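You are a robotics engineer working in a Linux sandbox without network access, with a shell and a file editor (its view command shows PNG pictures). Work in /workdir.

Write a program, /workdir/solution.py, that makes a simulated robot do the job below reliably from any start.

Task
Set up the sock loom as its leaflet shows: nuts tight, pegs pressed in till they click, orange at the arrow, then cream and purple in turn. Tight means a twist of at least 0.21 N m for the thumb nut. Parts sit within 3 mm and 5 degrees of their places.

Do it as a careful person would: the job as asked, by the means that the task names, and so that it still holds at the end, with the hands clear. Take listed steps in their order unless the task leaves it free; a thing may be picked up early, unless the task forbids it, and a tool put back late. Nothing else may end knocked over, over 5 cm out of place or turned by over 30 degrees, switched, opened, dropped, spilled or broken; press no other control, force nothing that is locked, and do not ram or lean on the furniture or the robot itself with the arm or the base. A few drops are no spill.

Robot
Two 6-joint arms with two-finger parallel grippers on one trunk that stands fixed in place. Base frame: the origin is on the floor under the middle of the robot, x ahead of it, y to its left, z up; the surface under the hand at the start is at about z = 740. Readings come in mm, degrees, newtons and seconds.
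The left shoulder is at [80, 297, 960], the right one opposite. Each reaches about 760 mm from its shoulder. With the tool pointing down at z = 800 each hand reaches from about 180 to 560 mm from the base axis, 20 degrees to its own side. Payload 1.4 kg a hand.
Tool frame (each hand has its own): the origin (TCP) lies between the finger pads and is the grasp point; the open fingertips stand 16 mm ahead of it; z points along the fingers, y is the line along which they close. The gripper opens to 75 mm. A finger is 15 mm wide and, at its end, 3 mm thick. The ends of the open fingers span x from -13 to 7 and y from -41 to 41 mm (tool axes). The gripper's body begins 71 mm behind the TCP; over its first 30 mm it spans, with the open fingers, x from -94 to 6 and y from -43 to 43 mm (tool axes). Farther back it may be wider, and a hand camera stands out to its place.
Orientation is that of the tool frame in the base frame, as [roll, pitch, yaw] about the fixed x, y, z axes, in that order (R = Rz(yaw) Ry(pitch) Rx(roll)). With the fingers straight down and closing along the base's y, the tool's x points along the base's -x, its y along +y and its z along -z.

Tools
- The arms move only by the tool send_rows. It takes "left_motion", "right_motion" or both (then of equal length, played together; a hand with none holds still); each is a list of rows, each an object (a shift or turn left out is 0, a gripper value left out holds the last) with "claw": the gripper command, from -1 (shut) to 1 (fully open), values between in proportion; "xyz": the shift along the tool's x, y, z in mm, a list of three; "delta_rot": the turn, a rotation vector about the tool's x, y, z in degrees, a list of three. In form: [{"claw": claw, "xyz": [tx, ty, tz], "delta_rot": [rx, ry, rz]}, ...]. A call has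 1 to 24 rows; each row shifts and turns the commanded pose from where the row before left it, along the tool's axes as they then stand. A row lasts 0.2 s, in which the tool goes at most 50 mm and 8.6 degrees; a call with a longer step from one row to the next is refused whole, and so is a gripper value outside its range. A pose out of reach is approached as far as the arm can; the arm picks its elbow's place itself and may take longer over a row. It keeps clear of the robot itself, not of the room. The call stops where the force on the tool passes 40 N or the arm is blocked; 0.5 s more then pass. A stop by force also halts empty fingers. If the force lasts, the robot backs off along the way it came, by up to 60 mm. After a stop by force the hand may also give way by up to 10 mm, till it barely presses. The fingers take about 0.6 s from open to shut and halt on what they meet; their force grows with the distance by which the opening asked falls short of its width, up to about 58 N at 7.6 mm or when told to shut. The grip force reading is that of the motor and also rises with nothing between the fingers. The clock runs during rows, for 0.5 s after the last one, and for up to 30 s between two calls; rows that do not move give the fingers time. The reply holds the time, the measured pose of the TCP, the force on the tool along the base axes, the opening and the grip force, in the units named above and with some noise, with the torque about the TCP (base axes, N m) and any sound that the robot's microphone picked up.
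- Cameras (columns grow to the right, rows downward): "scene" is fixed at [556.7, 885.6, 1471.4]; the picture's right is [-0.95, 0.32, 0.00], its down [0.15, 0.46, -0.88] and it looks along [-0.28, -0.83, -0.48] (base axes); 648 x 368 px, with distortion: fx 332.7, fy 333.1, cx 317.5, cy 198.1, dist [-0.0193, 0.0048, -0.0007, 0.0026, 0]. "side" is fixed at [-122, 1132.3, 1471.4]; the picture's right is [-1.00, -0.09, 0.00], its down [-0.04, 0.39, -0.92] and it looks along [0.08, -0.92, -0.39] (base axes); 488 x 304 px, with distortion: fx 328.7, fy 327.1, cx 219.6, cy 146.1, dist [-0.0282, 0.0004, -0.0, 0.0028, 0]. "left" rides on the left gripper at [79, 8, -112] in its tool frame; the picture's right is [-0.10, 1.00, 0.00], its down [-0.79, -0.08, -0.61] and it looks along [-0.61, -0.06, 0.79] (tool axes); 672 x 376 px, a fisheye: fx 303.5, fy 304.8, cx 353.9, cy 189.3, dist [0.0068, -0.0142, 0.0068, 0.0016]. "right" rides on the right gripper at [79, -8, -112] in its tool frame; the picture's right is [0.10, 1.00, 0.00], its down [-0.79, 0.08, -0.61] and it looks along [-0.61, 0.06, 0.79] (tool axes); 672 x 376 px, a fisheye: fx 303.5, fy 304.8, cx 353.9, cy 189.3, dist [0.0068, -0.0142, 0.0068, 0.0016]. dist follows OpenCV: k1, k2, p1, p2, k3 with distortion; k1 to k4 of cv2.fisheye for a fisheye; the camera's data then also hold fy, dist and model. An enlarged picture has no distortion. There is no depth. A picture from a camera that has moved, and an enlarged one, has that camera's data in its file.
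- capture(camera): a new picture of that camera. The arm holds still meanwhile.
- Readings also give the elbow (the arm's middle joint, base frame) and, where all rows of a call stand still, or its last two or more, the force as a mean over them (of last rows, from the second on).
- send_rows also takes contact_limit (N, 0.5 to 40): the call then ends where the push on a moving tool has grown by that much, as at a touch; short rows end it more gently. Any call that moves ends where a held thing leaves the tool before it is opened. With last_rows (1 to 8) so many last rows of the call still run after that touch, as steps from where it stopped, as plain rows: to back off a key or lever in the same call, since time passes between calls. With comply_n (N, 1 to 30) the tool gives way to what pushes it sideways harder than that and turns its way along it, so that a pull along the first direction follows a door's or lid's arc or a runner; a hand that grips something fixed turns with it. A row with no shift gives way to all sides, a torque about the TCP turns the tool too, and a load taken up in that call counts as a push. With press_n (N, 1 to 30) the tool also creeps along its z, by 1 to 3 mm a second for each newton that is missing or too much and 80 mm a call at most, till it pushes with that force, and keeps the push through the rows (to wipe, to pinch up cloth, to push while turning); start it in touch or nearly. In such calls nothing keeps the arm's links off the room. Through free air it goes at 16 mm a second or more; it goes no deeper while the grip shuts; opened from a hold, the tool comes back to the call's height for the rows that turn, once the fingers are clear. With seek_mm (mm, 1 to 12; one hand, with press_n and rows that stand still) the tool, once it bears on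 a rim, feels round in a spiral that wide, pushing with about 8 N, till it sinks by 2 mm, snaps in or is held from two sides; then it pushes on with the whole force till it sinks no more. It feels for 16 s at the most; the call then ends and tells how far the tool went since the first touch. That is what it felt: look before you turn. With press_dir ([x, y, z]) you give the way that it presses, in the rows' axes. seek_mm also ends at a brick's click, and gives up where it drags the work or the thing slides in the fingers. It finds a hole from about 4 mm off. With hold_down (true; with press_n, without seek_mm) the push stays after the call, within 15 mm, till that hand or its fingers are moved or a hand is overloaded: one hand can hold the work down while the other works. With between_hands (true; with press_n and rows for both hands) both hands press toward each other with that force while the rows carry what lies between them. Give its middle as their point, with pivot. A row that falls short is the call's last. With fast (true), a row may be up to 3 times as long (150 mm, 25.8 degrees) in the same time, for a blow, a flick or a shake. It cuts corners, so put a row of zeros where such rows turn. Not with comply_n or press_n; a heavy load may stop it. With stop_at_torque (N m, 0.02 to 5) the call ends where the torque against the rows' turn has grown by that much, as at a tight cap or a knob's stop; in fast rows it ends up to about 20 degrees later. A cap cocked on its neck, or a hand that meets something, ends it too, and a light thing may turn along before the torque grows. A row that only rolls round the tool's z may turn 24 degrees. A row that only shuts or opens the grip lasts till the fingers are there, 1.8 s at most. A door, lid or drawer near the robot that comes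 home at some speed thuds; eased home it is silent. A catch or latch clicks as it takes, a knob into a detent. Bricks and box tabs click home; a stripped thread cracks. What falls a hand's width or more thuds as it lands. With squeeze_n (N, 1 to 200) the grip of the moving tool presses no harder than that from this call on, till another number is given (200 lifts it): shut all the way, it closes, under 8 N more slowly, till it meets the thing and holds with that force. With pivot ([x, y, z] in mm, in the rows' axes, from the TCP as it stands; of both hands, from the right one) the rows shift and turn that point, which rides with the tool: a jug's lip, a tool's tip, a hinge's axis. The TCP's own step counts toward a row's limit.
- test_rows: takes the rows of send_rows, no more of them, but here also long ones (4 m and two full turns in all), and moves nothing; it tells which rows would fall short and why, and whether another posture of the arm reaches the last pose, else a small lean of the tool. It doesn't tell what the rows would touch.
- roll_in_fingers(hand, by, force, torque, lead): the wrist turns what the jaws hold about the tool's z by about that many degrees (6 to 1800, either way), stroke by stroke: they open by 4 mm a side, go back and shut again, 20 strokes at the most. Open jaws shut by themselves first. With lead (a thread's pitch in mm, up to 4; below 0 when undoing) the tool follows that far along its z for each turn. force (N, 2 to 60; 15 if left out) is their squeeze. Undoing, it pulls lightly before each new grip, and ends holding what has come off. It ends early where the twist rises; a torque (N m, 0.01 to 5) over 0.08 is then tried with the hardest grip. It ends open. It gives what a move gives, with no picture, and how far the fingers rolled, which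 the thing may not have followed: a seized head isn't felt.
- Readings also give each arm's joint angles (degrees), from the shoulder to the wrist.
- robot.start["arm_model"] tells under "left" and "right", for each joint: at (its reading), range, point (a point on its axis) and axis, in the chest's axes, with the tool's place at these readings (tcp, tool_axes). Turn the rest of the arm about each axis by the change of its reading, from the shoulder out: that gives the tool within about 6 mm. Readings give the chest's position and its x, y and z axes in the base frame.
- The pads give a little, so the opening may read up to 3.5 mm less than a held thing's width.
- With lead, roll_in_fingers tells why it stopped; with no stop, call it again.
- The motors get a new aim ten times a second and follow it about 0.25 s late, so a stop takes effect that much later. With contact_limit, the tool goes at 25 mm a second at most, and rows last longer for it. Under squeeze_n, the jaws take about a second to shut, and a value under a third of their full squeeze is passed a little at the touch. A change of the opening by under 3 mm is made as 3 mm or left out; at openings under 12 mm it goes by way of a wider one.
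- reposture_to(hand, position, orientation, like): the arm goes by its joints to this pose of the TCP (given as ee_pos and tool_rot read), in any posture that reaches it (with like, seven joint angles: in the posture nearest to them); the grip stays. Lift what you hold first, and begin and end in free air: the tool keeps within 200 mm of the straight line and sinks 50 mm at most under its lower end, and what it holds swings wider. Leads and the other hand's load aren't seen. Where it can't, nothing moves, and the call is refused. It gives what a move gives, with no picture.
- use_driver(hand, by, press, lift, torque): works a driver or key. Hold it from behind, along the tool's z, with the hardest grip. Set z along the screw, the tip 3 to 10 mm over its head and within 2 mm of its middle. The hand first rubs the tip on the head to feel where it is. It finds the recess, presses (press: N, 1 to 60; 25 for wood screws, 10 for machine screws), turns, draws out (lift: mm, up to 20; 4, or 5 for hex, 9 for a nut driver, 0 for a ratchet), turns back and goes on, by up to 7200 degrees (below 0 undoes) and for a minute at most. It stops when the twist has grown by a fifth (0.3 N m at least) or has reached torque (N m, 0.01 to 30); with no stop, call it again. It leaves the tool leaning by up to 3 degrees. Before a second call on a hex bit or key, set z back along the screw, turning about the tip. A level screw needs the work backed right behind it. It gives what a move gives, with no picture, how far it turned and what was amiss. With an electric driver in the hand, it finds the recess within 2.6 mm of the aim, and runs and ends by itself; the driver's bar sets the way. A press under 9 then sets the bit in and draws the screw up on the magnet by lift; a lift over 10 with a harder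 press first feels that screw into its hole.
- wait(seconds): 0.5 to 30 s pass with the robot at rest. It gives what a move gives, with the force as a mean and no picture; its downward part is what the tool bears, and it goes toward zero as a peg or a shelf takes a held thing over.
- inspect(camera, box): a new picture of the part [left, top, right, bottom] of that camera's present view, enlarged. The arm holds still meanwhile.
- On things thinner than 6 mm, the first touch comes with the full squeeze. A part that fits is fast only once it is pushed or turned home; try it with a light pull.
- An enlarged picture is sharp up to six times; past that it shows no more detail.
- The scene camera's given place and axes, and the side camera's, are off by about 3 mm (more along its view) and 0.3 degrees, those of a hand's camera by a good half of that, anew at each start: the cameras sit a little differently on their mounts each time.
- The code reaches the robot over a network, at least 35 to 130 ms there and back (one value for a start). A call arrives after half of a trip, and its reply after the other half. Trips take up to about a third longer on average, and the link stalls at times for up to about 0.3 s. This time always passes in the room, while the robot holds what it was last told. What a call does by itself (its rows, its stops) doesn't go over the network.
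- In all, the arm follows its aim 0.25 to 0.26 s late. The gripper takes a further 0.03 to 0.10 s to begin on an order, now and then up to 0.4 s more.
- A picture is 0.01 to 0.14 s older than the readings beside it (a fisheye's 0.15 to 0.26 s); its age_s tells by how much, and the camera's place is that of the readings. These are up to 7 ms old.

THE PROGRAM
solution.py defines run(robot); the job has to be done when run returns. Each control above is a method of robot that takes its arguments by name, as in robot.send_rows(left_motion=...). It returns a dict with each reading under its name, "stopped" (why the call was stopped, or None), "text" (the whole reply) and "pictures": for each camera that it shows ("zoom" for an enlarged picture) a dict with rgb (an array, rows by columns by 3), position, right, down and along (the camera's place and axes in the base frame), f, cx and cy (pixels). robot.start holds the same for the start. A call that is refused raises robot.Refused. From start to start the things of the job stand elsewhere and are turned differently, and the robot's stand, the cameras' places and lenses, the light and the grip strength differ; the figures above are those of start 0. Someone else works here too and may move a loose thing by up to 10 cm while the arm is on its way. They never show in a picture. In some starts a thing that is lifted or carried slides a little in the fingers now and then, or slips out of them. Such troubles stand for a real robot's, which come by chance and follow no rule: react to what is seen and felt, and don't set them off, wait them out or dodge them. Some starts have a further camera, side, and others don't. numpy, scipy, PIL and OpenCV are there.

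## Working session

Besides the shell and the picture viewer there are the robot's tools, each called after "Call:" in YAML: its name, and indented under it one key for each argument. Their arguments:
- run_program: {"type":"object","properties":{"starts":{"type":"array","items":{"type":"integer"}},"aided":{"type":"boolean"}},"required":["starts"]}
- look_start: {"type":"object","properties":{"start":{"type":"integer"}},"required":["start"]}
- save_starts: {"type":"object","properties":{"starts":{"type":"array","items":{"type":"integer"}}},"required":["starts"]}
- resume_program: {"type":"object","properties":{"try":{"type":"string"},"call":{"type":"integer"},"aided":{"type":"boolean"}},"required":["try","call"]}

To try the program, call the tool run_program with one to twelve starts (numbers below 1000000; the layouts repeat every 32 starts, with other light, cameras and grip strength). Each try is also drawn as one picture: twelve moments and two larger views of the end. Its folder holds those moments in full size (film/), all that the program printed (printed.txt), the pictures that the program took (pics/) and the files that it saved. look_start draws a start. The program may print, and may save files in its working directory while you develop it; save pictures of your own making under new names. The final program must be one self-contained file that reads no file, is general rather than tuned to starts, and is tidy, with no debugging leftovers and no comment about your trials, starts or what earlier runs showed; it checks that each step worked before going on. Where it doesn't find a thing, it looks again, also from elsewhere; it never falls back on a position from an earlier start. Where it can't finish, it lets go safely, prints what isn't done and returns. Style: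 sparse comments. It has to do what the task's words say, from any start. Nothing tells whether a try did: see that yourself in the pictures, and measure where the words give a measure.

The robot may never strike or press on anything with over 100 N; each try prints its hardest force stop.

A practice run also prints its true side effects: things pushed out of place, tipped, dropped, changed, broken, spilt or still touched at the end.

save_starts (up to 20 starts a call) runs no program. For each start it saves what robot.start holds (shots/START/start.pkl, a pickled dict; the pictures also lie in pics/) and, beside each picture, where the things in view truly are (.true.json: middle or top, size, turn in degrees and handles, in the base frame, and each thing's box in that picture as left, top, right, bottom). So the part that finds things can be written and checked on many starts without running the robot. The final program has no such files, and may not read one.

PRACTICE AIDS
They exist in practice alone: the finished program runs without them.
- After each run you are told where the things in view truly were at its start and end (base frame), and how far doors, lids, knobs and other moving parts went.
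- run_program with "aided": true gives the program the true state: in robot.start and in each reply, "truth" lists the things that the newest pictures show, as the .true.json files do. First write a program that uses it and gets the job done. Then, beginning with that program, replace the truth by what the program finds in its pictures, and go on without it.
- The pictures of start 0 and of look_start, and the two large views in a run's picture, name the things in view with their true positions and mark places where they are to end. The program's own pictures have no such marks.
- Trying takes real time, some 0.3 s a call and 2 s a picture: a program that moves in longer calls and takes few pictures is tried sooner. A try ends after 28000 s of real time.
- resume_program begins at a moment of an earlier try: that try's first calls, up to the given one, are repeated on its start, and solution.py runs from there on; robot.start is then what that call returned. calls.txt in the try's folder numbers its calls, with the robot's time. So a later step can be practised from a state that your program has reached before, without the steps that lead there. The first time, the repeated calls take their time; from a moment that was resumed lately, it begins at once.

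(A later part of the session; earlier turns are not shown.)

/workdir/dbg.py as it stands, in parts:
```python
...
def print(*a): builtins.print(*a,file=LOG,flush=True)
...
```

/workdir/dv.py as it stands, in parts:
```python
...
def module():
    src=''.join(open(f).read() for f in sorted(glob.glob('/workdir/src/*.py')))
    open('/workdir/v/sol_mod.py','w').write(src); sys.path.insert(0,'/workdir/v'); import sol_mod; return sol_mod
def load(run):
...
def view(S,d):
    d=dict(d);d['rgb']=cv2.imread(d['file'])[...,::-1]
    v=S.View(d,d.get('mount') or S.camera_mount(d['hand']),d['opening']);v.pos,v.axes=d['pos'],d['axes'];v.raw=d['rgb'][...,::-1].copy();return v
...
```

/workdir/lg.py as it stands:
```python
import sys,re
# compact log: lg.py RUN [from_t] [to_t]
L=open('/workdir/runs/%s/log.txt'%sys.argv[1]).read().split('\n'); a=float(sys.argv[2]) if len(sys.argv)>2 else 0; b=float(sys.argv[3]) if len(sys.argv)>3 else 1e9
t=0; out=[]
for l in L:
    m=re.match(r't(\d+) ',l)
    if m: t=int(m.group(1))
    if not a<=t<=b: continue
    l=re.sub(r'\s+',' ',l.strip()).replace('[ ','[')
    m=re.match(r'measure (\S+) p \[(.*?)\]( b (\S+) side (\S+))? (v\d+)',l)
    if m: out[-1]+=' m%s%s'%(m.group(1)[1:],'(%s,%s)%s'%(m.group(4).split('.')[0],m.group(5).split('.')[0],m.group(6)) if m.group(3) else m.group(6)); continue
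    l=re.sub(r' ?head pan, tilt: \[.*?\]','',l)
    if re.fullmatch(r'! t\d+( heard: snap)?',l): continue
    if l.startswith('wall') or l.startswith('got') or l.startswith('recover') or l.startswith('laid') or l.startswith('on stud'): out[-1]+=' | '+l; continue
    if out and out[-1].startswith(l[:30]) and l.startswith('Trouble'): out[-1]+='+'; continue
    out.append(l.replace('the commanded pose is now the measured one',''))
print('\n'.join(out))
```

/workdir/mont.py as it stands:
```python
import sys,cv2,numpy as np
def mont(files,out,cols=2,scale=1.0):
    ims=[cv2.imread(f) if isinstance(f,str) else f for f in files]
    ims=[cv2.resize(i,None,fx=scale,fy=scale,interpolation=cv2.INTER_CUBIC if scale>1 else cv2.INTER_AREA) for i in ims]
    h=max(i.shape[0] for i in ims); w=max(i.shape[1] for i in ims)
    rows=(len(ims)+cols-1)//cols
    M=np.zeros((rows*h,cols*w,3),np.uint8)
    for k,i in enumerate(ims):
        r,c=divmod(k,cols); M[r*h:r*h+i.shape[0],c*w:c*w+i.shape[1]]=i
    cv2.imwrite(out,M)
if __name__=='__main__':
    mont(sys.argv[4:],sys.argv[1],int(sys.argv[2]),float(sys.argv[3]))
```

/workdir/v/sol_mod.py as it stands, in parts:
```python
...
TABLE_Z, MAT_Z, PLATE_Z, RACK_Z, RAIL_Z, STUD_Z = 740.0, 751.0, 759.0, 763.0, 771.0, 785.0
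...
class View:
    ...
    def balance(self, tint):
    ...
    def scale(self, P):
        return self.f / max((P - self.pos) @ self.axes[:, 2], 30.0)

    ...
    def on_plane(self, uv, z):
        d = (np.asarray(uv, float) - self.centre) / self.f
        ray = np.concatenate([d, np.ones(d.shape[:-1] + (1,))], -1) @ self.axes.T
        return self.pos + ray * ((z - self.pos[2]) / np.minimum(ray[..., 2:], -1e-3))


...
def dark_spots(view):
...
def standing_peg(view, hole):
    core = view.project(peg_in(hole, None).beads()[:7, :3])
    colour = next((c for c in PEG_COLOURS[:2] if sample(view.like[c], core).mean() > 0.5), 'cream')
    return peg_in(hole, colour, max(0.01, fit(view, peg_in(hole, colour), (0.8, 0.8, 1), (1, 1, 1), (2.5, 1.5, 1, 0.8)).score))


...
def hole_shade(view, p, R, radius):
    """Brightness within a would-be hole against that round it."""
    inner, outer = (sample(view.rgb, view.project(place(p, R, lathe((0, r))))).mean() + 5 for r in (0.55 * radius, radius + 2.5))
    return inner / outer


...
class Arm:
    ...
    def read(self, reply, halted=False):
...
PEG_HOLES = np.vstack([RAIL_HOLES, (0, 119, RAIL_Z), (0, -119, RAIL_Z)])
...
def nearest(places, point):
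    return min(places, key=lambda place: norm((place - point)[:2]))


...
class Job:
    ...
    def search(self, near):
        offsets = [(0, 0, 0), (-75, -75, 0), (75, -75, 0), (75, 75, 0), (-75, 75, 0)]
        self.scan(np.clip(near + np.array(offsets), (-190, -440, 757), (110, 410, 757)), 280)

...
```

Call:
run_program:
  starts: [1030,1049,1027,1029,1039,1040,1044,1046,1048,1032,1025,1037]

```text
start 1030: the program ran to its end; ended at 2425 s after 1423 calls; force stops 0; side effects: none; picture: runs/040_start1030/film.png
truly, at the start (base frame, mm): loom bridge middle [255.0, 62.0, 757.0], turned -90.0 degrees; loom bridge middle [501.0, -222.0, 757.0], turned -108.0 degrees; thumb nut middle [265.0, -50.0, 758.0], turned -90.0 degrees; thumb nut middle [252.0, -146.0, 758.0], turned -43.0 degrees; loom peg middle [361.0, 340.0, 747.0], turned 79.0 degrees; loom peg middle [382.0, -547.0, 747.0], turned -65.0 degrees; loom peg middle [210.0, 213.0, 758.0], turned -166.0 degrees; loom peg middle [245.0, -365.0, 779.0], turned -90.0 degrees; loom peg middle [287.0, 303.0, 758.0], turned -9.0 degrees; loom peg middle [241.0, -535.0, 747.0], turned 89.0 degrees; loom peg middle [313.0, 185.0, 779.0], turned -90.0 degrees; loom peg middle [306.0, -335.0, 758.0], turned -90.0 degrees; loom peg middle [381.0, 185.0, 779.0], turned -90.0 degrees; loom peg middle [381.0, -365.0, 779.0], turned -90.0 degrees; loom peg middle [466.0, 296.0, 758.0], turned -105.0 degrees; loom peg middle [430.0, -483.0, 758.0], turned -112.0 degrees
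truly, at the end (base frame, mm): loom bridge middle [390.0, -242.0, 765.0], turned -90.0 degrees; loom bridge middle [390.0, 64.0, 765.0], turned 90.0 degrees; thumb nut middle [391.0, 84.0, 778.0], turned -130.0 degrees; thumb nut middle [390.0, -262.0, 778.0], turned -56.0 degrees; loom peg middle [357.0, 1.0, 787.0], turned 89.0 degrees; loom peg middle [357.0, -29.0, 787.0], turned 122.0 degrees; loom peg middle [357.0, -179.0, 787.0], turned 157.0 degrees; loom peg middle [423.0, -149.0, 787.0], turned 53.0 degrees; loom peg middle [423.0, -59.0, 787.0], turned 122.0 degrees; loom peg middle [357.0, -89.0, 787.0], turned -171.0 degrees; loom peg middle [357.0, -59.0, 787.0], turned -20.0 degrees; loom peg middle [390.0, 30.0, 787.0], turned -178.0 degrees; loom peg middle [423.0, 1.0, 787.0], turned -10.0 degrees; loom peg middle [357.0, -149.0, 787.0], turned 30.0 degrees; loom peg middle [357.0, -119.0, 787.0], turned -71.0 degrees; loom peg middle [423.0, -29.0, 787.0], turned -126.0 degrees

start 1049: the program ran to its end; ended at 2406 s after 1328 calls; force stops 0; side effects: none; picture: runs/040_start1049/film.png
truly, at the start (base frame, mm): loom bridge middle [306.0, 99.0, 757.0], turned 51.0 degrees; loom bridge middle [326.0, -230.0, 757.0], turned 173.0 degrees; thumb nut middle [304.0, -43.0, 758.0], turned 0.0 degrees; thumb nut middle [300.0, -96.0, 758.0], turned -165.0 degrees; loom peg middle [321.0, 325.0, 755.0], turned 122.0 degrees; loom peg middle [412.0, -446.0, 758.0], turned -106.0 degrees; loom peg middle [295.0, 185.0, 779.0], turned -90.0 degrees; loom peg middle [295.0, -365.0, 779.0], turned -90.0 degrees; loom peg middle [259.0, 244.0, 758.0], turned -2.0 degrees; loom peg middle [358.0, -443.0, 758.0], turned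 -95.0 degrees; loom peg middle [383.0, 153.0, 758.0], turned -96.0 degrees; loom peg middle [353.0, -305.0, 758.0], turned -39.0 degrees; loom peg middle [431.0, 185.0, 779.0], turned -90.0 degrees; loom peg middle [405.0, -322.0, 758.0], turned -88.0 degrees; loom peg middle [482.0, 285.0, 758.0], turned -117.0 degrees; loom peg middle [465.0, -410.0, 779.0], turned -90.0 degrees
truly, at the end (base frame, mm): loom bridge middle [441.0, 64.0, 765.0], turned 90.0 degrees; loom bridge middle [439.0, -242.0, 765.0], turned -90.0 degrees; thumb nut middle [440.0, -262.0, 778.0], turned -12.0 degrees; thumb nut middle [441.0, 84.0, 778.0], turned 128.0 degrees; loom peg middle [407.0, 1.0, 787.0], turned 154.0 degrees; loom peg middle [407.0, -29.0, 787.0], turned -127.0 degrees; loom peg middle [407.0, -59.0, 787.0], turned -14.0 degrees; loom peg middle [407.0, -89.0, 787.0], turned 48.0 degrees; loom peg middle [407.0, -179.0, 787.0], turned 3.0 degrees; loom peg middle [473.0, -29.0, 787.0], turned 138.0 degrees; loom peg middle [473.0, -119.0, 787.0], turned 151.0 degrees; loom peg middle [440.0, 30.0, 787.0], turned 24.0 degrees; loom peg middle [473.0, 1.0, 787.0], turned -19.0 degrees; loom peg middle [473.0, -149.0, 787.0], turned -146.0 degrees; loom peg middle [473.0, -59.0, 787.0], turned 154.0 degrees; loom peg middle [407.0, -149.0, 787.0], turned 53.0 degrees

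start 1027: the program ran to its end; ended at 3204 s after 1840 calls; force stops 1, the hardest at 40 N; side effects: none; picture: runs/040_start1027/film.png
truly, at the start (base frame, mm): loom bridge middle [329.0, 120.0, 753.0], turned 93.0 degrees; loom bridge middle [411.0, -373.0, 757.0], turned 25.0 degrees; thumb nut middle [448.0, -139.0, 758.0], turned 80.0 degrees; thumb nut middle [446.0, -234.0, 758.0], turned -163.0 degrees; loom peg middle [523.0, 211.0, 758.0], turned 56.0 degrees; loom peg middle [506.0, -610.0, 753.0], turned -167.0 degrees; loom peg middle [395.0, 85.0, 779.0], turned -90.0 degrees; loom peg middle [410.0, -435.0, 758.0], turned -92.0 degrees; loom peg middle [450.0, 228.0, 754.0], turned 156.0 degrees; loom peg middle [415.0, -550.0, 758.0], turned -118.0 degrees; loom peg middle [463.0, 85.0, 779.0], turned -90.0 degrees; loom peg middle [463.0, -465.0, 779.0], turned -90.0 degrees; loom peg middle [481.0, 51.0, 758.0], turned -105.0 degrees; loom peg middle [551.0, -432.0, 758.0], turned -100.0 degrees; loom peg middle [557.0, 189.0, 758.0], turned -171.0 degrees; loom peg middle [565.0, -510.0, 779.0], turned -90.0 degrees
truly, at the end (base frame, mm): loom bridge middle [539.0, -36.0, 765.0], turned 91.0 degrees; loom bridge middle [539.0, -342.0, 765.0], turned -89.0 degrees; thumb nut middle [539.0, -362.0, 778.0], turned 130.0 degrees; thumb nut middle [539.0, -16.0, 778.0], turned -81.0 degrees; loom peg middle [506.0, -99.0, 787.0], turned 159.0 degrees; loom peg middle [572.0, -249.0, 787.0], turned -164.0 degrees; loom peg middle [506.0, -279.0, 787.0], turned -132.0 degrees; loom peg middle [572.0, -129.0, 788.0], turned -177.0 degrees; loom peg middle [506.0, -219.0, 787.0], turned 116.0 degrees; loom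 peg middle [506.0, -249.0, 787.0], turned -158.0 degrees; loom peg middle [506.0, -159.0, 787.0], turned -118.0 degrees; loom peg middle [539.0, -308.0, 787.0], turned 43.0 degrees; loom peg middle [572.0, -279.0, 787.0], turned -163.0 degrees; loom peg middle [506.0, -189.0, 787.0], turned -2.0 degrees; loom peg middle [572.0, -219.0, 787.0], turned 82.0 degrees; loom peg middle [506.0, -129.0, 787.0], turned -40.0 degrees

start 1029: the program ran to its end; ended at 3605 s after 1958 calls; force stops 0; side effects: none; picture: runs/040_start1029/film.png
truly, at the start (base frame, mm): loom bridge middle [380.0, 74.0, 757.0], turned -168.0 degrees; loom bridge middle [405.0, -188.0, 757.0], turned -90.0 degrees; thumb nut middle [415.0, 0.0, 758.0], turned -90.0 degrees; thumb nut middle [415.0, -80.0, 758.0], turned -90.0 degrees; loom peg middle [447.0, 321.0, 758.0], turned -124.0 degrees; loom peg middle [496.0, -440.0, 758.0], turned -105.0 degrees; loom peg middle [432.0, 196.0, 758.0], turned -121.0 degrees; loom peg middle [428.0, -278.0, 758.0], turned -107.0 degrees; loom peg middle [416.0, 317.0, 758.0], turned -115.0 degrees; loom peg middle [430.0, -462.0, 747.0], turned -90.0 degrees; loom peg middle [509.0, 200.0, 758.0], turned -84.0 degrees; loom peg middle [463.0, -315.0, 779.0], turned -90.0 degrees; loom peg middle [576.0, 195.0, 758.0], turned 62.0 degrees; loom peg middle [531.0, -315.0, 779.0], turned -90.0 degrees; loom peg middle [565.0, 280.0, 779.0], turned -90.0 degrees; loom peg middle [589.0, -459.0, 753.0], turned -55.0 degrees
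truly, at the end (base frame, mm): loom bridge middle [540.0, 114.0, 765.0], turned 90.0 degrees; loom bridge middle [540.0, -192.0, 765.0], turned -90.0 degrees; thumb nut middle [540.0, 134.0, 778.0], turned -35.0 degrees; thumb nut middle [540.0, -212.0, 778.0], turned -24.0 degrees; loom peg middle [507.0, 51.0, 787.0], turned 136.0 degrees; loom peg middle [507.0, -39.0, 787.0], turned 14.0 degrees; loom peg middle [573.0, 51.0, 787.0], turned 166.0 degrees; loom peg middle [507.0, 21.0, 787.0], turned -89.0 degrees; loom peg middle [573.0, -129.0, 787.0], turned 95.0 degrees; loom peg middle [573.0, 21.0, 787.0], turned 44.0 degrees; loom peg middle [507.0, -69.0, 787.0], turned -55.0 degrees; loom peg middle [539.0, -158.0, 787.0], turned 29.0 degrees; loom peg middle [507.0, -129.0, 787.0], turned -172.0 degrees; loom peg middle [507.0, -99.0, 787.0], turned -65.0 degrees; loom peg middle [507.0, -9.0, 787.0], turned -93.0 degrees; loom peg middle [573.0, -99.0, 787.0], turned -134.0 degrees

start 1039: the program ran to its end; ended at 3463 s after 1848 calls; force stops 0; side effects: none; picture: runs/040_start1039/film.png
truly, at the start (base frame, mm): loom bridge middle [247.0, -107.0, 757.0], turned 179.0 degrees; loom bridge middle [536.0, -138.0, 757.0], turned 75.0 degrees; thumb nut middle [289.0, 36.0, 758.0], turned 89.0 degrees; thumb nut middle [341.0, -70.0, 758.0], turned -56.0 degrees; loom peg middle [421.0, 344.0, 758.0], turned 70.0 degrees; loom peg middle [417.0, -408.0, 758.0], turned -21.0 degrees; loom peg middle [277.0, 199.0, 758.0], turned 32.0 degrees; loom peg middle [282.0, -267.0, 758.0], turned -86.0 degrees; loom peg middle [256.0, 257.0, 758.0], turned 155.0 degrees; loom peg middle [289.0, -400.0, 758.0], turned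 -105.0 degrees; loom peg middle [393.0, 198.0, 758.0], turned -99.0 degrees; loom peg middle [363.0, -315.0, 779.0], turned -90.0 degrees; loom peg middle [452.0, 201.0, 758.0], turned -87.0 degrees; loom peg middle [431.0, -315.0, 779.0], turned -90.0 degrees; loom peg middle [455.0, 313.0, 758.0], turned -107.0 degrees; loom peg middle [483.0, -398.0, 758.0], turned -61.0 degrees
truly, at the end (base frame, mm): loom bridge middle [439.0, -193.0, 765.0], turned -90.0 degrees; loom bridge middle [439.0, 113.0, 765.0], turned 90.0 degrees; thumb nut middle [439.0, 133.0, 778.0], turned 114.0 degrees; thumb nut middle [439.0, -213.0, 778.0], turned -70.0 degrees; loom peg middle [406.0, 50.0, 787.0], turned 132.0 degrees; loom peg middle [472.0, -100.0, 787.0], turned -168.0 degrees; loom peg middle [472.0, -130.0, 787.0], turned 11.0 degrees; loom peg middle [406.0, -40.0, 787.0], turned -129.0 degrees; loom peg middle [406.0, -70.0, 787.0], turned 148.0 degrees; loom peg middle [472.0, -40.0, 787.0], turned -174.0 degrees; loom peg middle [406.0, -10.0, 787.0], turned 154.0 degrees; loom peg middle [439.0, -159.0, 787.0], turned -145.0 degrees; loom peg middle [472.0, 50.0, 787.0], turned -44.0 degrees; loom peg middle [406.0, -100.0, 787.0], turned 30.0 degrees; loom peg middle [472.0, -70.0, 787.0], turned -108.0 degrees; loom peg middle [472.0, 20.0, 787.0], turned 148.0 degrees

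start 1040: the program ran to its end; ended at 2733 s after 1586 calls; force stops 0; side effects: none; picture: runs/040_start1040/film.png
truly, at the start (base frame, mm): loom bridge middle [339.0, 49.0, 757.0], turned 115.0 degrees; loom bridge middle [321.0, -249.0, 757.0], turned -101.0 degrees; thumb nut middle [335.0, -46.0, 758.0], turned -125.0 degrees; thumb nut middle [315.0, -130.0, 758.0], turned -90.0 degrees; loom peg middle [417.0, 277.0, 758.0], turned 98.0 degrees; loom peg middle [412.0, -446.0, 758.0], turned -93.0 degrees; loom peg middle [329.0, 138.0, 758.0], turned -12.0 degrees; loom peg middle [284.0, -318.0, 758.0], turned 115.0 degrees; loom peg middle [317.0, 267.0, 758.0], turned 89.0 degrees; loom peg middle [346.0, -450.0, 758.0], turned -105.0 degrees; loom peg middle [367.0, 142.0, 758.0], turned -96.0 degrees; loom peg middle [363.0, -365.0, 779.0], turned -90.0 degrees; loom peg middle [431.0, 185.0, 779.0], turned -90.0 degrees; loom peg middle [494.0, -328.0, 758.0], turned -122.0 degrees; loom peg middle [487.0, 260.0, 758.0], turned 88.0 degrees; loom peg middle [456.0, -459.0, 758.0], turned -140.0 degrees
truly, at the end (base frame, mm): loom bridge middle [440.0, 63.0, 765.0], turned 90.0 degrees; loom bridge middle [440.0, -244.0, 765.0], turned -90.0 degrees; thumb nut middle [440.0, -263.0, 778.0], turned -139.0 degrees; thumb nut middle [441.0, 83.0, 778.0], turned -94.0 degrees; loom peg middle [408.0, 0.0, 787.0], turned 124.0 degrees; loom peg middle [407.0, -150.0, 787.0], turned 7.0 degrees; loom peg middle [474.0, 0.0, 787.0], turned 129.0 degrees; loom peg middle [407.0, -90.0, 787.0], turned 34.0 degrees; loom peg middle [473.0, -60.0, 787.0], turned 124.0 degrees; loom peg middle [407.0, -30.0, 787.0],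 turned 20.0 degrees; loom peg middle [407.0, -120.0, 787.0], turned 10.0 degrees; loom peg middle [440.0, -210.0, 787.0], turned 148.0 degrees; loom peg middle [407.0, -60.0, 787.0], turned -18.0 degrees; loom peg middle [473.0, -150.0, 787.0], turned 6.0 degrees; loom peg middle [473.0, -120.0, 787.0], turned 159.0 degrees; loom peg middle [473.0, -90.0, 787.0], turned -139.0 degrees

start 1044: the program ran to its end; ended at 2946 s after 1647 calls; force stops 0; side effects: none; picture: runs/040_start1044/film.png
truly, at the start (base frame, mm): loom bridge middle [203.0, 20.0, 757.0], turned 20.0 degrees; loom bridge middle [256.0, -226.0, 757.0], turned -170.0 degrees; thumb nut middle [247.0, -66.0, 758.0], turned 27.0 degrees; thumb nut middle [267.0, -167.0, 758.0], turned -7.0 degrees; loom peg middle [345.0, 274.0, 758.0], turned -145.0 degrees; loom peg middle [418.0, -463.0, 758.0], turned -57.0 degrees; loom peg middle [216.0, 159.0, 758.0], turned -153.0 degrees; loom peg middle [260.0, -322.0, 758.0], turned 42.0 degrees; loom peg middle [285.0, 287.0, 758.0], turned 120.0 degrees; loom peg middle [276.0, -451.0, 758.0], turned -120.0 degrees; loom peg middle [289.0, 143.0, 758.0], turned 133.0 degrees; loom peg middle [329.0, -321.0, 758.0], turned -157.0 degrees; loom peg middle [381.0, 185.0, 779.0], turned -90.0 degrees; loom peg middle [381.0, -365.0, 779.0], turned -90.0 degrees; loom peg middle [451.0, 277.0, 758.0], turned -154.0 degrees; loom peg middle [459.0, -450.0, 758.0], turned -126.0 degrees
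truly, at the end (base frame, mm): loom bridge middle [389.0, 63.0, 765.0], turned 90.0 degrees; loom bridge middle [389.0, -243.0, 765.0], turned -90.0 degrees; thumb nut middle [389.0, 83.0, 778.0], turned 21.0 degrees; thumb nut middle [389.0, -263.0, 778.0], turned 129.0 degrees; loom peg middle [356.0, 0.0, 787.0], turned 150.0 degrees; loom peg middle [356.0, -30.0, 787.0], turned -140.0 degrees; loom peg middle [422.0, -120.0, 787.0], turned -139.0 degrees; loom peg middle [422.0, -90.0, 787.0], turned -175.0 degrees; loom peg middle [356.0, -180.0, 787.0], turned -143.0 degrees; loom peg middle [422.0, -30.0, 787.0], turned -167.0 degrees; loom peg middle [422.0, -180.0, 787.0], turned -176.0 degrees; loom peg middle [389.0, -209.0, 787.0], turned 32.0 degrees; loom peg middle [356.0, -60.0, 787.0], turned -21.0 degrees; loom peg middle [422.0, -150.0, 787.0], turned 54.0 degrees; loom peg middle [422.0, 0.0, 787.0], turned 123.0 degrees; loom peg middle [356.0, -90.0, 787.0], turned -116.0 degrees

start 1046: the program ran to its end; ended at 3163 s after 1719 calls; force stops 0; side effects: none; picture: runs/040_start1046/film.png
truly, at the start (base frame, mm): loom bridge middle [316.0, -54.0, 757.0], turned 166.0 degrees; loom bridge middle [355.0, -338.0, 757.0], turned -90.0 degrees; thumb nut middle [335.0, -117.0, 758.0], turned 180.0 degrees; thumb nut middle [389.0, -183.0, 758.0], turned 142.0 degrees; loom peg middle [462.0, 173.0, 758.0], turned 53.0 degrees; loom peg middle [460.0, -579.0, 758.0], turned -33.0 degrees; loom peg middle [351.0, 30.0, 758.0], turned -157.0 degrees; loom peg middle [345.0, -465.0, 779.0], turned -90.0 degrees; loom peg middle [318.0, 157.0, 758.0], turned 112.0 degrees; loom peg middle [411.0, -583.0,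 758.0], turned -125.0 degrees; loom peg middle [413.0, 85.0, 779.0], turned -90.0 degrees; loom peg middle [413.0, -465.0, 779.0], turned -90.0 degrees; loom peg middle [471.0, 47.0, 758.0], turned -91.0 degrees; loom peg middle [555.0, -434.0, 758.0], turned -90.0 degrees; loom peg middle [544.0, 204.0, 758.0], turned -104.0 degrees; loom peg middle [505.0, -551.0, 758.0], turned -107.0 degrees
truly, at the end (base frame, mm): loom bridge middle [489.0, -37.0, 765.0], turned 90.0 degrees; loom bridge middle [489.0, -344.0, 765.0], turned -90.0 degrees; thumb nut middle [489.0, -364.0, 778.0], turned 48.0 degrees; thumb nut middle [490.0, -18.0, 778.0], turned -107.0 degrees; loom peg middle [457.0, -101.0, 787.0], turned -166.0 degrees; loom peg middle [457.0, -191.0, 787.0], turned -146.0 degrees; loom peg middle [457.0, -161.0, 787.0], turned -145.0 degrees; loom peg middle [457.0, -251.0, 787.0], turned 52.0 degrees; loom peg middle [457.0, -281.0, 787.0], turned 18.0 degrees; loom peg middle [457.0, -131.0, 787.0], turned -143.0 degrees; loom peg middle [457.0, -221.0, 787.0], turned -123.0 degrees; loom peg middle [489.0, -310.0, 787.0], turned -165.0 degrees; loom peg middle [523.0, -281.0, 787.0], turned -134.0 degrees; loom peg middle [522.0, -131.0, 787.0], turned -149.0 degrees; loom peg middle [523.0, -221.0, 787.0], turned -155.0 degrees; loom peg middle [523.0, -191.0, 787.0], turned -151.0 degrees

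start 1048: the program ran to its end; ended at 3179 s after 1824 calls; force stops 0; side effects: none; picture: runs/040_start1048/film.png
truly, at the start (base frame, mm): loom bridge middle [349.0, -61.0, 757.0], turned -111.0 degrees; loom bridge middle [653.0, -215.0, 757.0], turned 165.0 degrees; thumb nut middle [386.0, -164.0, 758.0], turned -75.0 degrees; thumb nut middle [413.0, -246.0, 758.0], turned 128.0 degrees; loom peg middle [462.0, 184.0, 758.0], turned 68.0 degrees; loom peg middle [481.0, -561.0, 758.0], turned -98.0 degrees; loom peg middle [359.0, 60.0, 758.0], turned -122.0 degrees; loom peg middle [395.0, -465.0, 779.0], turned -90.0 degrees; loom peg middle [361.0, 129.0, 758.0], turned -173.0 degrees; loom peg middle [398.0, -545.0, 758.0], turned -91.0 degrees; loom peg middle [450.0, 39.0, 758.0], turned -44.0 degrees; loom peg middle [450.0, -378.0, 758.0], turned 120.0 degrees; loom peg middle [516.0, 46.0, 758.0], turned -119.0 degrees; loom peg middle [505.0, -428.0, 758.0], turned -108.0 degrees; loom peg middle [586.0, 167.0, 758.0], turned -118.0 degrees; loom peg middle [583.0, -585.0, 758.0], turned -27.0 degrees
truly, at the end (base frame, mm): loom bridge middle [539.0, -342.0, 765.0], turned -89.0 degrees; loom bridge middle [539.0, -36.0, 765.0], turned 90.0 degrees; thumb nut middle [539.0, -362.0, 778.0], turned -84.0 degrees; thumb nut middle [539.0, -16.0, 778.0], turned -145.0 degrees; loom peg middle [506.0, -99.0, 787.0], turned -169.0 degrees; loom peg middle [572.0, -249.0, 787.0], turned -159.0 degrees; loom peg middle [506.0, -159.0, 787.0], turned -178.0 degrees; loom peg middle [506.0, -249.0, 787.0], turned 35.0 degrees; loom peg middle [506.0, -219.0, 787.0], turned 176.0 degrees; loom peg middle [506.0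, -129.0, 787.0], turned 8.0 degrees; loom peg middle [506.0, -279.0, 787.0], turned -12.0 degrees; loom peg middle [540.0, -70.0, 787.0], turned 100.0 degrees; loom peg middle [572.0, -99.0, 787.0], turned -175.0 degrees; loom peg middle [506.0, -189.0, 787.0], turned 0.0 degrees; loom peg middle [572.0, -219.0, 787.0], turned -128.0 degrees; loom peg middle [572.0, -129.0, 787.0], turned 94.0 degrees

start 1032: the program ran to its end; ended at 3097 s after 1829 calls; force stops 0; side effects: none; picture: runs/040_start1032/film.png
truly, at the start (base frame, mm): loom bridge middle [367.0, 70.0, 757.0], turned 166.0 degrees; loom bridge middle [382.0, -234.0, 757.0], turned 37.0 degrees; thumb nut middle [398.0, -24.0, 758.0], turned 42.0 degrees; thumb nut middle [406.0, -109.0, 758.0], turned -60.0 degrees; loom peg middle [523.0, 337.0, 747.0], turned 79.0 degrees; loom peg middle [472.0, -454.0, 758.0], turned -139.0 degrees; loom peg middle [445.0, 150.0, 758.0], turned -84.0 degrees; loom peg middle [430.0, -325.0, 758.0], turned 128.0 degrees; loom peg middle [354.0, 242.0, 758.0], turned 152.0 degrees; loom peg middle [376.0, -490.0, 758.0], turned 110.0 degrees; loom peg middle [463.0, 185.0, 779.0], turned -90.0 degrees; loom peg middle [463.0, -365.0, 779.0], turned -90.0 degrees; loom peg middle [543.0, 154.0, 758.0], turned -94.0 degrees; loom peg middle [531.0, -365.0, 779.0], turned -90.0 degrees; loom peg middle [547.0, 287.0, 758.0], turned 167.0 degrees; loom peg middle [616.0, -452.0, 758.0], turned -132.0 degrees
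truly, at the end (base frame, mm): loom bridge middle [539.0, -244.0, 765.0], turned -90.0 degrees; loom bridge middle [540.0, 62.0, 765.0], turned 90.0 degrees; thumb nut middle [540.0, -264.0, 778.0], turned 88.0 degrees; thumb nut middle [540.0, 82.0, 778.0], turned -38.0 degrees; loom peg middle [507.0, -1.0, 787.0], turned 41.0 degrees; loom peg middle [573.0, -31.0, 787.0], turned -166.0 degrees; loom peg middle [507.0, -181.0, 787.0], turned 1.0 degrees; loom peg middle [507.0, -91.0, 787.0], turned 179.0 degrees; loom peg middle [573.0, -1.0, 788.0], turned 135.0 degrees; loom peg middle [507.0, -31.0, 787.0], turned -164.0 degrees; loom peg middle [507.0, -61.0, 787.0], turned -24.0 degrees; loom peg middle [540.0, -210.0, 787.0], turned 26.0 degrees; loom peg middle [573.0, -121.0, 787.0], turned 151.0 degrees; loom peg middle [507.0, -151.0, 787.0], turned -75.0 degrees; loom peg middle [507.0, -121.0, 787.0], turned -89.0 degrees; loom peg middle [573.0, -91.0, 787.0], turned -173.0 degrees

start 1025: the program ran to its end; ended at 2807 s after 1559 calls; force stops 0; side effects: none; picture: runs/040_start1025/film.png
truly, at the start (base frame, mm): loom bridge middle [232.0, 64.0, 754.0], turned 89.0 degrees; loom bridge middle [336.0, -280.0, 757.0], turned 70.0 degrees; thumb nut middle [290.0, -65.0, 758.0], turned 126.0 degrees; thumb nut middle [333.0, -142.0, 758.0], turned -173.0 degrees; loom peg middle [397.0, 230.0, 779.0], turned -90.0 degrees; loom peg middle [356.0, -443.0, 758.0], turned -79.0 degrees; loom peg middle [308.0, 149.0, 758.0], turned -95.0 degrees; loom peg middle [295.0, -365.0, 779.0], turned -90.0 degrees; loom peg middle [370.0, 277.0, 758.0], turned 5.0 degrees; loom peg middle [230.0, -470.0, 753.0],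 turned -127.0 degrees; loom peg middle [363.0, 185.0, 779.0], turned -90.0 degrees; loom peg middle [363.0, -365.0, 779.0], turned -90.0 degrees; loom peg middle [431.0, 185.0, 779.0], turned -90.0 degrees; loom peg middle [411.0, -321.0, 758.0], turned -75.0 degrees; loom peg middle [422.0, 305.0, 758.0], turned 44.0 degrees; loom peg middle [432.0, -468.0, 758.0], turned 23.0 degrees
truly, at the end (base frame, mm): loom bridge middle [440.0, 64.0, 765.0], turned 90.0 degrees; loom bridge middle [440.0, -242.0, 765.0], turned -90.0 degrees; thumb nut middle [440.0, -262.0, 778.0], turned 116.0 degrees; thumb nut middle [440.0, 84.0, 778.0], turned -178.0 degrees; loom peg middle [407.0, 1.0, 787.0], turned -25.0 degrees; loom peg middle [473.0, -89.0, 787.0], turned -87.0 degrees; loom peg middle [407.0, -179.0, 787.0], turned 61.0 degrees; loom peg middle [473.0, -149.0, 787.0], turned 52.0 degrees; loom peg middle [473.0, -119.0, 787.0], turned -60.0 degrees; loom peg middle [473.0, -29.0, 787.0], turned 97.0 degrees; loom peg middle [407.0, -59.0, 787.0], turned -16.0 degrees; loom peg middle [440.0, -208.0, 787.0], turned 45.0 degrees; loom peg middle [473.0, 1.0, 787.0], turned -6.0 degrees; loom peg middle [407.0, -29.0, 787.0], turned -115.0 degrees; loom peg middle [473.0, -59.0, 787.0], turned -26.0 degrees; loom peg middle [407.0, -89.0, 787.0], turned 35.0 degrees

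start 1037: the program ran to its end; ended at 3043 s after 1607 calls; force stops 0; side effects: none; picture: runs/040_start1037/film.png
truly, at the start (base frame, mm): loom bridge middle [353.0, 16.0, 757.0], turned -19.0 degrees; loom bridge middle [398.0, -262.0, 757.0], turned 10.0 degrees; thumb nut middle [415.0, -50.0, 758.0], turned -90.0 degrees; thumb nut middle [382.0, -117.0, 758.0], turned -150.0 degrees; loom peg middle [524.0, 281.0, 758.0], turned 138.0 degrees; loom peg middle [478.0, -457.0, 758.0], turned -26.0 degrees; loom peg middle [379.0, 117.0, 758.0], turned 32.0 degrees; loom peg middle [387.0, -316.0, 758.0], turned 145.0 degrees; loom peg middle [360.0, 211.0, 758.0], turned -179.0 degrees; loom peg middle [391.0, -474.0, 758.0], turned 58.0 degrees; loom peg middle [455.0, 127.0, 758.0], turned 96.0 degrees; loom peg middle [443.0, -328.0, 758.0], turned 88.0 degrees; loom peg middle [501.0, 148.0, 758.0], turned 63.0 degrees; loom peg middle [518.0, -325.0, 758.0], turned 103.0 degrees; loom peg middle [585.0, 271.0, 758.0], turned 76.0 degrees; loom peg middle [583.0, -466.0, 758.0], turned 86.0 degrees
truly, at the end (base frame, mm): loom bridge middle [539.0, 64.0, 765.0], turned 90.0 degrees; loom bridge middle [539.0, -242.0, 765.0], turned -89.0 degrees; thumb nut middle [539.0, 84.0, 778.0], turned -92.0 degrees; thumb nut middle [539.0, -262.0, 778.0], turned -140.0 degrees; loom peg middle [506.0, 1.0, 787.0], turned 130.0 degrees; loom peg middle [572.0, -29.0, 787.0], turned -148.0 degrees; loom peg middle [572.0, 1.0, 787.0], turned -17.0 degrees; loom peg middle [506.0, -149.0, 787.0], turned -175.0 degrees; loom peg middle [506.0, -59.0, 787.0], turned 125.0 degrees; loom peg middle [506.0, -29.0, 787.0], turned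 35.0 degrees; loom peg middle [506.0, -119.0, 787.0], turned 123.0 degrees; loom peg middle [539.0, -208.0, 787.0], turned 177.0 degrees; loom peg middle [572.0, -59.0, 787.0], turned -78.0 degrees; loom peg middle [572.0, -149.0, 787.0], turned -180.0 degrees; loom peg middle [506.0, -179.0, 787.0], turned 119.0 degrees; loom peg middle [506.0, -89.0, 787.0], turned 40.0 degrees
```

```bash
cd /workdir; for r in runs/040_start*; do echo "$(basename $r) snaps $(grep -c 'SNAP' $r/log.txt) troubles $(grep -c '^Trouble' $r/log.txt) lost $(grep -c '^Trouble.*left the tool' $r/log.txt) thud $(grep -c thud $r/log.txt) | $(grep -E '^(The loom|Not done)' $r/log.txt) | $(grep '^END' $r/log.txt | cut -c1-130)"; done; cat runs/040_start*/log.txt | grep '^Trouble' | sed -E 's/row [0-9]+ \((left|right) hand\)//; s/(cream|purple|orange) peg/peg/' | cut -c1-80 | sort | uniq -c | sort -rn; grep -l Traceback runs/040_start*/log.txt
```

```text
040_start1025 snaps 16 troubles 4 lost 0 thud 0 | The loom is set up. | END t2807 open {'brown': 0, 'brass': 0, 'orange': 0, 'purple': 0, 'cream': 0} tight 2 fails 4 cpu 193 MB 361
040_start1027 snaps 16 troubles 4 lost 0 thud 0 | The loom is set up. | END t3204 open {'brown': 0, 'brass': 0, 'orange': 0, 'purple': 0, 'cream': 0} tight 2 fails 4 cpu 227 MB 300
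040_start1029 snaps 16 troubles 5 lost 0 thud 0 | Not done: a purple peg did not click | END t3605 open {'brown': 0, 'brass': 0, 'orange': 0, 'purple': 0, 'cream': 0} tight 2 fails 5 cpu 318 MB 285
040_start1030 snaps 16 troubles 4 lost 0 thud 0 | The loom is set up. | END t2425 open {'brown': 0, 'brass': 0, 'orange': 0, 'purple': 0, 'cream': 0} tight 2 fails 3 cpu 194 MB 298
040_start1032 snaps 16 troubles 4 lost 1 thud 0 | The loom is set up. | END t3096 open {'brown': 0, 'brass': 0, 'orange': 0, 'purple': 0, 'cream': 0} tight 2 fails 4 cpu 209 MB 280
040_start1037 snaps 16 troubles 4 lost 1 thud 0 | The loom is set up. | END t3042 open {'brown': 0, 'brass': 0, 'orange': 0, 'purple': 0, 'cream': 0} tight 2 fails 4 cpu 258 MB 283
040_start1039 snaps 16 troubles 5 lost 0 thud 0 | Not done: a cream peg did not click | END t3463 open {'brown': 0, 'brass': 0, 'orange': 0, 'purple': 0, 'cream': 0} tight 2 fails 4 cpu 231 MB 266
040_start1040 snaps 16 troubles 2 lost 0 thud 0 | The loom is set up. | END t2733 open {'brown': 0, 'brass': 0, 'orange': 0, 'purple': 0, 'cream': 0} tight 2 fails 2 cpu 168 MB 263
040_start1044 snaps 16 troubles 4 lost 0 thud 0 | The loom is set up. | END t2946 open {'brown': 0, 'brass': 0, 'orange': 0, 'purple': 0, 'cream': 0} tight 2 fails 4 cpu 249 MB 266
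040_start1046 snaps 16 troubles 3 lost 0 thud 0 | The loom is set up. | END t3162 open {'brown': 0, 'brass': 0, 'orange': 0, 'purple': 0, 'cream': 0} tight 2 fails 3 cpu 241 MB 276
040_start1048 snaps 16 troubles 1 lost 0 thud 0 | The loom is set up. | END t3179 open {'brown': 0, 'brass': 0, 'orange': 0, 'purple': 0, 'cream': 0} tight 2 fails 1 cpu 212 MB 357
040_start1049 snaps 16 troubles 1 lost 0 thud 0 | The loom is set up. | END t2406 open {'brown': 0, 'brass': 0, 'orange': 0, 'purple': 0, 'cream': 0} tight 2 fails 0 cpu 138 MB 263
     12 Trouble: the peg is not where it was
      6 Trouble: the fingers do not get down
      5 Trouble: the fingers did not shut on the peg
      4 Trouble: the pose is out of reach
      3 Trouble: the peg is not to be made out in the fingers
      3 Trouble: the bridge is not where it was
      2 Trouble: the thumb nut is not to be made out in the fingers
      2 Trouble: stopped in : the held thing left the tool; the commanded pose is now th
      1 Trouble: the peg does not go in
      1 Trouble: the peg cannot be taken as planned
      1 Trouble: the fingers did not shut on the bridge
      1 Trouble: the arm fell short of its aim
```

```bash
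cd /workdir && python3 lg.py 040_start1029 | grep -n -E "none|review|draws_out|Trouble|SNAP" | cut -c1-150 | awk '/none/{c++} {print}' | head -120
```

```text
15:Trouble: the thumb nut is not to be made out in the fingers | recover t560 [-130.7 -37.4 793.7] w 26.9 v41 | laid yaw 35 lean 20 side -0 [-155.2 81
28:press F 16 depth 12.0 SNAP ()
31:press F 16 depth 9.9 SNAP ()
35:press F 16 depth 9.8 SNAP ()
40:press F 16 depth 10.5 SNAP ()
42:Trouble: the fingers did not shut on the purple peg | recover t1306 [25.2 240.2 768.5] w 13.6 v81
48:press F 16 depth 10.7 SNAP ()
51:Trouble: the purple peg is not where it was | recover t1502 [-171.5 -45.7 800.2] w 47.6 v99
55:press F 16 depth 10.5 SNAP ()
61:press F 12 depth 10.1 SNAP ()
66:Trouble: the arm fell short of its aim | recover t1835 [40.5 31.1 825.7] w 12.6 v129
67:draws_out True w 12.6 t1838 v129 | laid yaw -100 lean -23 side -0 [-176.5 -160.4 805.2]
71:press F 16 depth 9.7 SNAP ()
74:press F 20 depth 10.4 none ()
75:rock F 31 depth 10.5 none ()
76:draws_out False w 12.9 t2014 v145
78:press F 20 depth 9.3 none ()
79:rock F 31 depth 10.0 none ()
80:draws_out True w 12.6 t2080 v150 m.99(17,0)v151 m.88(17,-0)v152
84:press F 16 depth 9.5 SNAP (0,)
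87:press F 16 depth 9.8 SNAP ()
92:press F 16 depth 10.4 SNAP ()
96:press F 16 depth 9.9 SNAP ()
104:press F 12 depth 9.2 SNAP ()
112:press F 12 depth 8.7 SNAP ()
115:Trouble: the fingers did not shut on the cream peg | recover t2707 [147.7 -274. 760.1] w 42.8 v216
120:press F 20 depth 9.8 none ()
121:rock F 31 depth 9.9 none ()
122:draws_out True w 12.6 t2877 v232
125:press F 12 depth 8.5 SNAP (0,)
131:press F 12 depth 9.4 SNAP ()
132:t3062 review v251
136:press F 20 depth 5.6 none ()
138:rock F 31 depth 6.2 none ()
139:draws_out False w 12.6 t3167 v265
141:press F 20 depth 11.2 none ()
142:rock F 31 depth 11.3 none ()
143:draws_out False w 12.9 t3236 v268
145:press F 20 depth 11.1 none ()
146:rock F 31 depth 11.5 none ()
147:draws_out False w 12.9 t3312 v271
149:press F 20 depth 10.6 none ()
150:rock F 31 depth 11.2 none ()
151:draws_out False w 12.9 t3385 v274
153:press F 20 depth 11.2 none ()
154:rock F 31 depth 11.7 none ()
155:draws_out False w 13.3 t3456 v277
157:press F 20 depth 10.8 none ()
158:rock F 31 depth 11.3 none ()
159:draws_out False w 12.9 t3529 v280
161:press F 20 depth 10.7 none ()
162:rock F 31 depth 11.0 none ()
```

```bash
cd /workdir && python3 lg.py 040_start1029 3000 3700 | cut -c1-230; echo; python3 lg.py 040_start1029 1560 1960 | grep -E "enter|press|Trouble" | cut -c1-160; echo ======; python3 lg.py 040_start1039 2500 3500 | cut -c1-200 | grep -v "^swipe"
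```

```text
t3062 review v251
t3104 survey {'brown': 0, 'brass': 0, 'orange': 0, 'purple': 2, 'cream': 0, None: 0} v261
confirm purple [37.4 90.9 779.5] h12 e27 s0.58 False t3107
t3107 PICK left purple STAND [32. 90.4 791.4] h4 e89 s0.86 yaw -30 lean 31 side 1 open 23 w 13 cost 9.4 d0.7 head v262 | got w 13.6 p [-1.1 -0.3 6.7] b 30.0 side -0.0
press F 20 depth 5.6 none ()
! t3161 stopped in row 24 (left hand): the arm was blocked; 
rock F 31 depth 6.2 none ()
draws_out False w 12.6 t3167 v265
t3171 PICK left purple STAND [33. 90. 790.] h-180 e90 s0.50 yaw -30 lean 30 side 0 open 23 w 13 cost 9.5 d0.7 head v265 | got w 13.6 p [-1.1 -0.2 8. ] b 30.0 side 0.0
press F 20 depth 11.2 none ()
rock F 31 depth 11.3 none ()
draws_out False w 12.9 t3236 v268
t3240 PICK left purple STAND [33. 90. 790.] h-180 e90 s0.50 yaw -30 lean 30 side 0 open 23 w 13 cost 9.5 d0.7 head v268 | got w 13.6 p [0.7 0.2 8.1] b 30.0 side -0.0
press F 20 depth 11.1 none ()
rock F 31 depth 11.5 none ()
draws_out False w 12.9 t3312 v271
t3316 PICK left purple STAND [33. 90. 790.] h-180 e90 s0.50 yaw -30 lean 30 side 0 open 23 w 13 cost 9.5 d0.7 head v271 | got w 13.3 p [0.1 -0.1 9.6] b 30.0 side 0.0
press F 20 depth 10.6 none ()
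rock F 31 depth 11.2 none ()
draws_out False w 12.9 t3385 v274
t3389 PICK left purple STAND [33. 90. 790.] h-180 e90 s0.50 yaw -30 lean 30 side 0 open 23 w 13 cost 9.6 d0.7 head v274 | got w 13.3 p [-0.2 -0.2 8.7] b 30.0 side 0.0
press F 20 depth 11.2 none ()
rock F 31 depth 11.7 none ()
draws_out False w 13.3 t3456 v277
t3460 PICK left purple STAND [33. 90. 790.] h-180 e90 s0.50 yaw -30 lean 30 side 0 open 23 w 13 cost 9.6 d0.7 head v277 | got w 13.3 p [2.4 -0.2 10.4] b 30.0 side 0.0
press F 20 depth 10.8 none ()
rock F 31 depth 11.3 none ()
draws_out False w 12.9 t3529 v280
t3533 PICK left purple STAND [33. 90. 790.] h-180 e90 s0.50 yaw -30 lean 30 side 0 open 23 w 13 cost 9.5 d0.7 head v280 | got w 13.3 p [-2.2 -0.2 8.1] b 30.0 side 0.0
press F 20 depth 10.7 none ()
rock F 31 depth 11.0 none ()
Not done: a purple peg did not click
END t3605 open {'brown': 0, 'brass': 0, 'orange': 0, 'purple': 0, 'cream': 0} tight 2 fails 5 cpu 318 MB 285


enter [32.9 -30.1] yaw 24 q2 67 [0. 0.] seen [2.9 0.3 -3.7] IN
press F 12 depth 10.1 SNAP ()
Trouble: the arm fell short of its aim | recover t1835 [40.5 31.1 825.7] w 12.6 v129
enter [33. 30.] yaw 30 q2 69 [0. 0.] seen [3.3 0.2 -3.5] IN
press F 16 depth 9.7 SNAP ()
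enter [-33. -59.9] yaw 25 q2 74 [0. 0.] seen [0.1 0.2 -10.4] IN
press F 20 depth 10.4 none ()
======
t2543 PICK right cream [-152. -360.7 757.9] h-14 e-1 s0.89 yaw -14 lean 1 side 0 open 20 w 13 cost 16.3 d0.7 head v194 | got w 13.2 p [-2.2 0.7 10. ] b -90.0 side -0.0
Trouble: the peg is not to be made out in the fingers | recover t2590 [-133.2 -330.2 831.7] w 13.0 v197 | laid yaw 99 lean 15 side 0 [-148.3 -183.6 809.8]
t2615 PICK right cream [-151. -169. 757.7] h103 e-1 s0.81 yaw -77 lean -11 side -0 open 27 w 13 cost 7.6 d0.7 head v199 | got w 13.2 p [-1.5 0. 11.2] b 80.0 side -0.0
enter [32.9 -0. ] yaw 20 q2 77 [0. 0.] seen [3.6 0.6 -2.4] IN
press F 16 depth 9.8 SNAP ()
t2693 CARRY right cream [43.3 -358.7 757.9] h-152 e-1 s0.87 yaw 28 lean 19 side -0 open 19 w 10 cost 0.4 d0.7 v205 | got w 10.0 p [-19.7 -0.1 18.7] b 110.0 side -0.0 | laid yaw 60 lean 20 side -0 [-10
t2738 PICK left cream [-102.3 135.2 757.9] h-120 e-1 s0.84 yaw 60 lean -11 side -0 open 27 w 13 cost 7.9 d0.7 head v208 | got w 13.2 p [-2. 0.1 11.3] b 80.0 side -0.0
enter [32.9 60. ] yaw -45 q2 70 [0. 0.] seen [0.4 0.1 -1.9] IN
press F 16 depth 9.5 SNAP ()
t2820 CARRY right cream [153.6 -284.4 746.8] h106 e-1 s0.59 yaw 8 lean 45 side 1 open 59 w 51 cost 4.1 d0.7 v214 | got w 51.3 p [2.6 -20.4 11.9] b -1.4 side 90.0 | laid yaw 120 lean 20 side -0 [-149.8
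t2867 PICK left cream [-149.4 129.4 758.3] h-141 e-2 s0.84 yaw 39 lean -12 side -0 open 27 w 13 cost 6.7 d0.7 head v217 | got w 13.2 p [-3.4 0.2 10.8] b 80.0 side -0.0
enter [-0.4 118.9] yaw -29 q2 88 [0. 0.] seen [2. -1.3 0.1] miss m.99(17,6)v224 m.91(16,7)v225
enter [-0.5 119.1] yaw -29 q2 88 [-0.6 0.6] seen [1. -0.2 -2.7] IN
press F 16 depth 9.9 SNAP ()
t2969 review v228
t3002 survey {'brown': 0, 'brass': 0, 'orange': 0, 'purple': 0, 'cream': 1, None: 0} v236
t3002 PICK right cream STAND [-33.8 -59.5 789.6] h-6 e88 s0.74 yaw -0 lean 12 side -0 open 23 w 13 cost 0.1 d0.7 head v236 | got w 13.8 p [-0.4 -0.3 8.7] b 10.0 side -0.0
press F 20 depth 7.8 none ()
rock F 31 depth 8.9 none ()
draws_out False w 12.7 t3071 v239
t3074 PICK right cream STAND [-33. -60. 790.] h-180 e90 s0.50 yaw 105 lean 10 side 0 open 23 w 13 cost 0.0 d0.7 head v239 | got w 13.5 p [-0.2 0.2 8.2] b 10.0 side -0.0
press F 20 depth 10.3 none ()
rock F 31 depth 14.4 none ()
draws_out False w 12.7 t3144 v242
t3148 PICK right cream STAND [-33. -60. 790.] h-180 e90 s0.50 yaw 105 lean 10 side 0 open 23 w 13 cost 0.0 d0.7 head v242
Trouble: the fingers do not get down | recover t3162 [-33.8 -62.2 811.2] w 22.7 v243
t3180 PICK right cream STAND [-33. -58.9 791.4] h-72 e89 s0.80 yaw 0 lean 10 side -1 open 23 w 13 cost 0.0 d0.7 head v247 | got w 13.5 p [1.5 -0.8 9.1] b 10.0 side 0.0
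press F 20 depth 5.9 none ()
rock F 31 depth 9.3 none ()
draws_out False w 12.7 t3253 v250
t3256 PICK right cream STAND [-33. -60. 790.] h-180 e90 s0.50 yaw 15 lean 10 side 0 open 23 w 13 cost 0.0 d0.7 head v250 | got w 13.5 p [-0.2 0.1 8.1] b 10.0 side -0.0
press F 20 depth 10.5 none ()
rock F 31 depth 11.8 none ()
draws_out False w 13.2 t3324 v253
t3328 PICK right cream STAND [-33. -60. 790.] h-180 e90 s0.50 yaw 15 lean 10 side 0 open 23 w 13 cost 0.0 d0.7 head v253 | got w 13.5 p [1. 0. 7.1] b 10.0 side 0.0
press F 20 depth 10.5 none ()
rock F 31 depth 14.6 none ()
draws_out False w 13.0 t3394 v256
t3398 PICK right cream STAND [-33. -60. 790.] h-180 e90 s0.50 yaw 15 lean 10 side 0 open 23 w 13 cost 0.0 d0.7 head v256 | got w 13.2 p [0.4 -0.1 9.6] b 10.0 side -0.0
press F 20 depth 10.5 none ()
rock F 31 depth 11.8 none ()
Not done: a cream peg did not click
END t3463 open {'brown': 0, 'brass': 0, 'orange': 0, 'purple': 0, 'cream': 0} tight 2 fails 4 cpu 231 MB 266
```

```bash
cd /workdir && cat > t45.py <<'E'
import dv,cv2,numpy as np,glob,sys
S=dv.module()
from sol_mod import *
ims=[]
for run in sorted(glob.glob('runs/0[34][024690]_start*')):
    run=run.split('/')[-1]
    if run[:3] not in ('032','034','036','039','040'): continue
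    V=dv.load(run)
    import re
    L=open('runs/%s/log.txt'%run).read(); m=re.search(r'review v(\d+)',L)
    if not m: continue
    n=int(m[1])
    for d in V[n-2:n]:
        v=dv.view(S,d); sp=dark_spots(v)
        if not len(sp): continue
        P=v.on_plane(sp[:,:2],RAIL_Z)
        for s,p in zip(sp,P):
            h=nearest(PEG_HOLES,p); e=norm((h-p)[:2])
            if e<4:
                print(run,d['n'],h,'off %.1f'%e,'size %.1f mm'%(s[2]/v.scale(p)),'shade %.2f'%hole_shade(v,h,np.eye(3),4.2),'peg score %.2f'%standing_peg(v,h).score if v.balance(np.zeros(2)) is None else '')
                im=v.raw.copy(); cv2.circle(im,(int(s[0]),int(s[1])),14,(0,255,0),1); x,y=int(s[0]),int(s[1])
                im=np.pad(im,((70,70),(70,70),(0,0)))[y:y+140,x:x+140]; ims.append(cv2.resize(im[::-1,::-1],None,fx=3,fy=3,interpolation=cv2.INTER_CUBIC))
cv2.imwrite('v/a.png',np.hstack(ims[:4]))
E
python3 t45.py
```

```text
032_start42 219 [-33.   0. 771.] off 2.9 size 6.4 mm shade 0.83 peg score 0.68
034_start133 272 [-33.   0. 771.] off 2.0 size 5.8 mm shade 0.85 peg score 0.76
040_start1027 261 [-33.   0. 771.] off 3.6 size 4.5 mm shade 0.88 peg score 0.71
040_start1029 250 [ 33.  90. 771.] off 0.5 size 14.6 mm shade 0.91 peg score 0.85
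040_start1039 226 [-33. -60. 771.] off 1.9 size 5.0 mm shade 0.96 peg score 0.71
040_start1049 187 [-33.   0. 771.] off 2.7 size 5.5 mm shade 0.88 peg score 0.74
```

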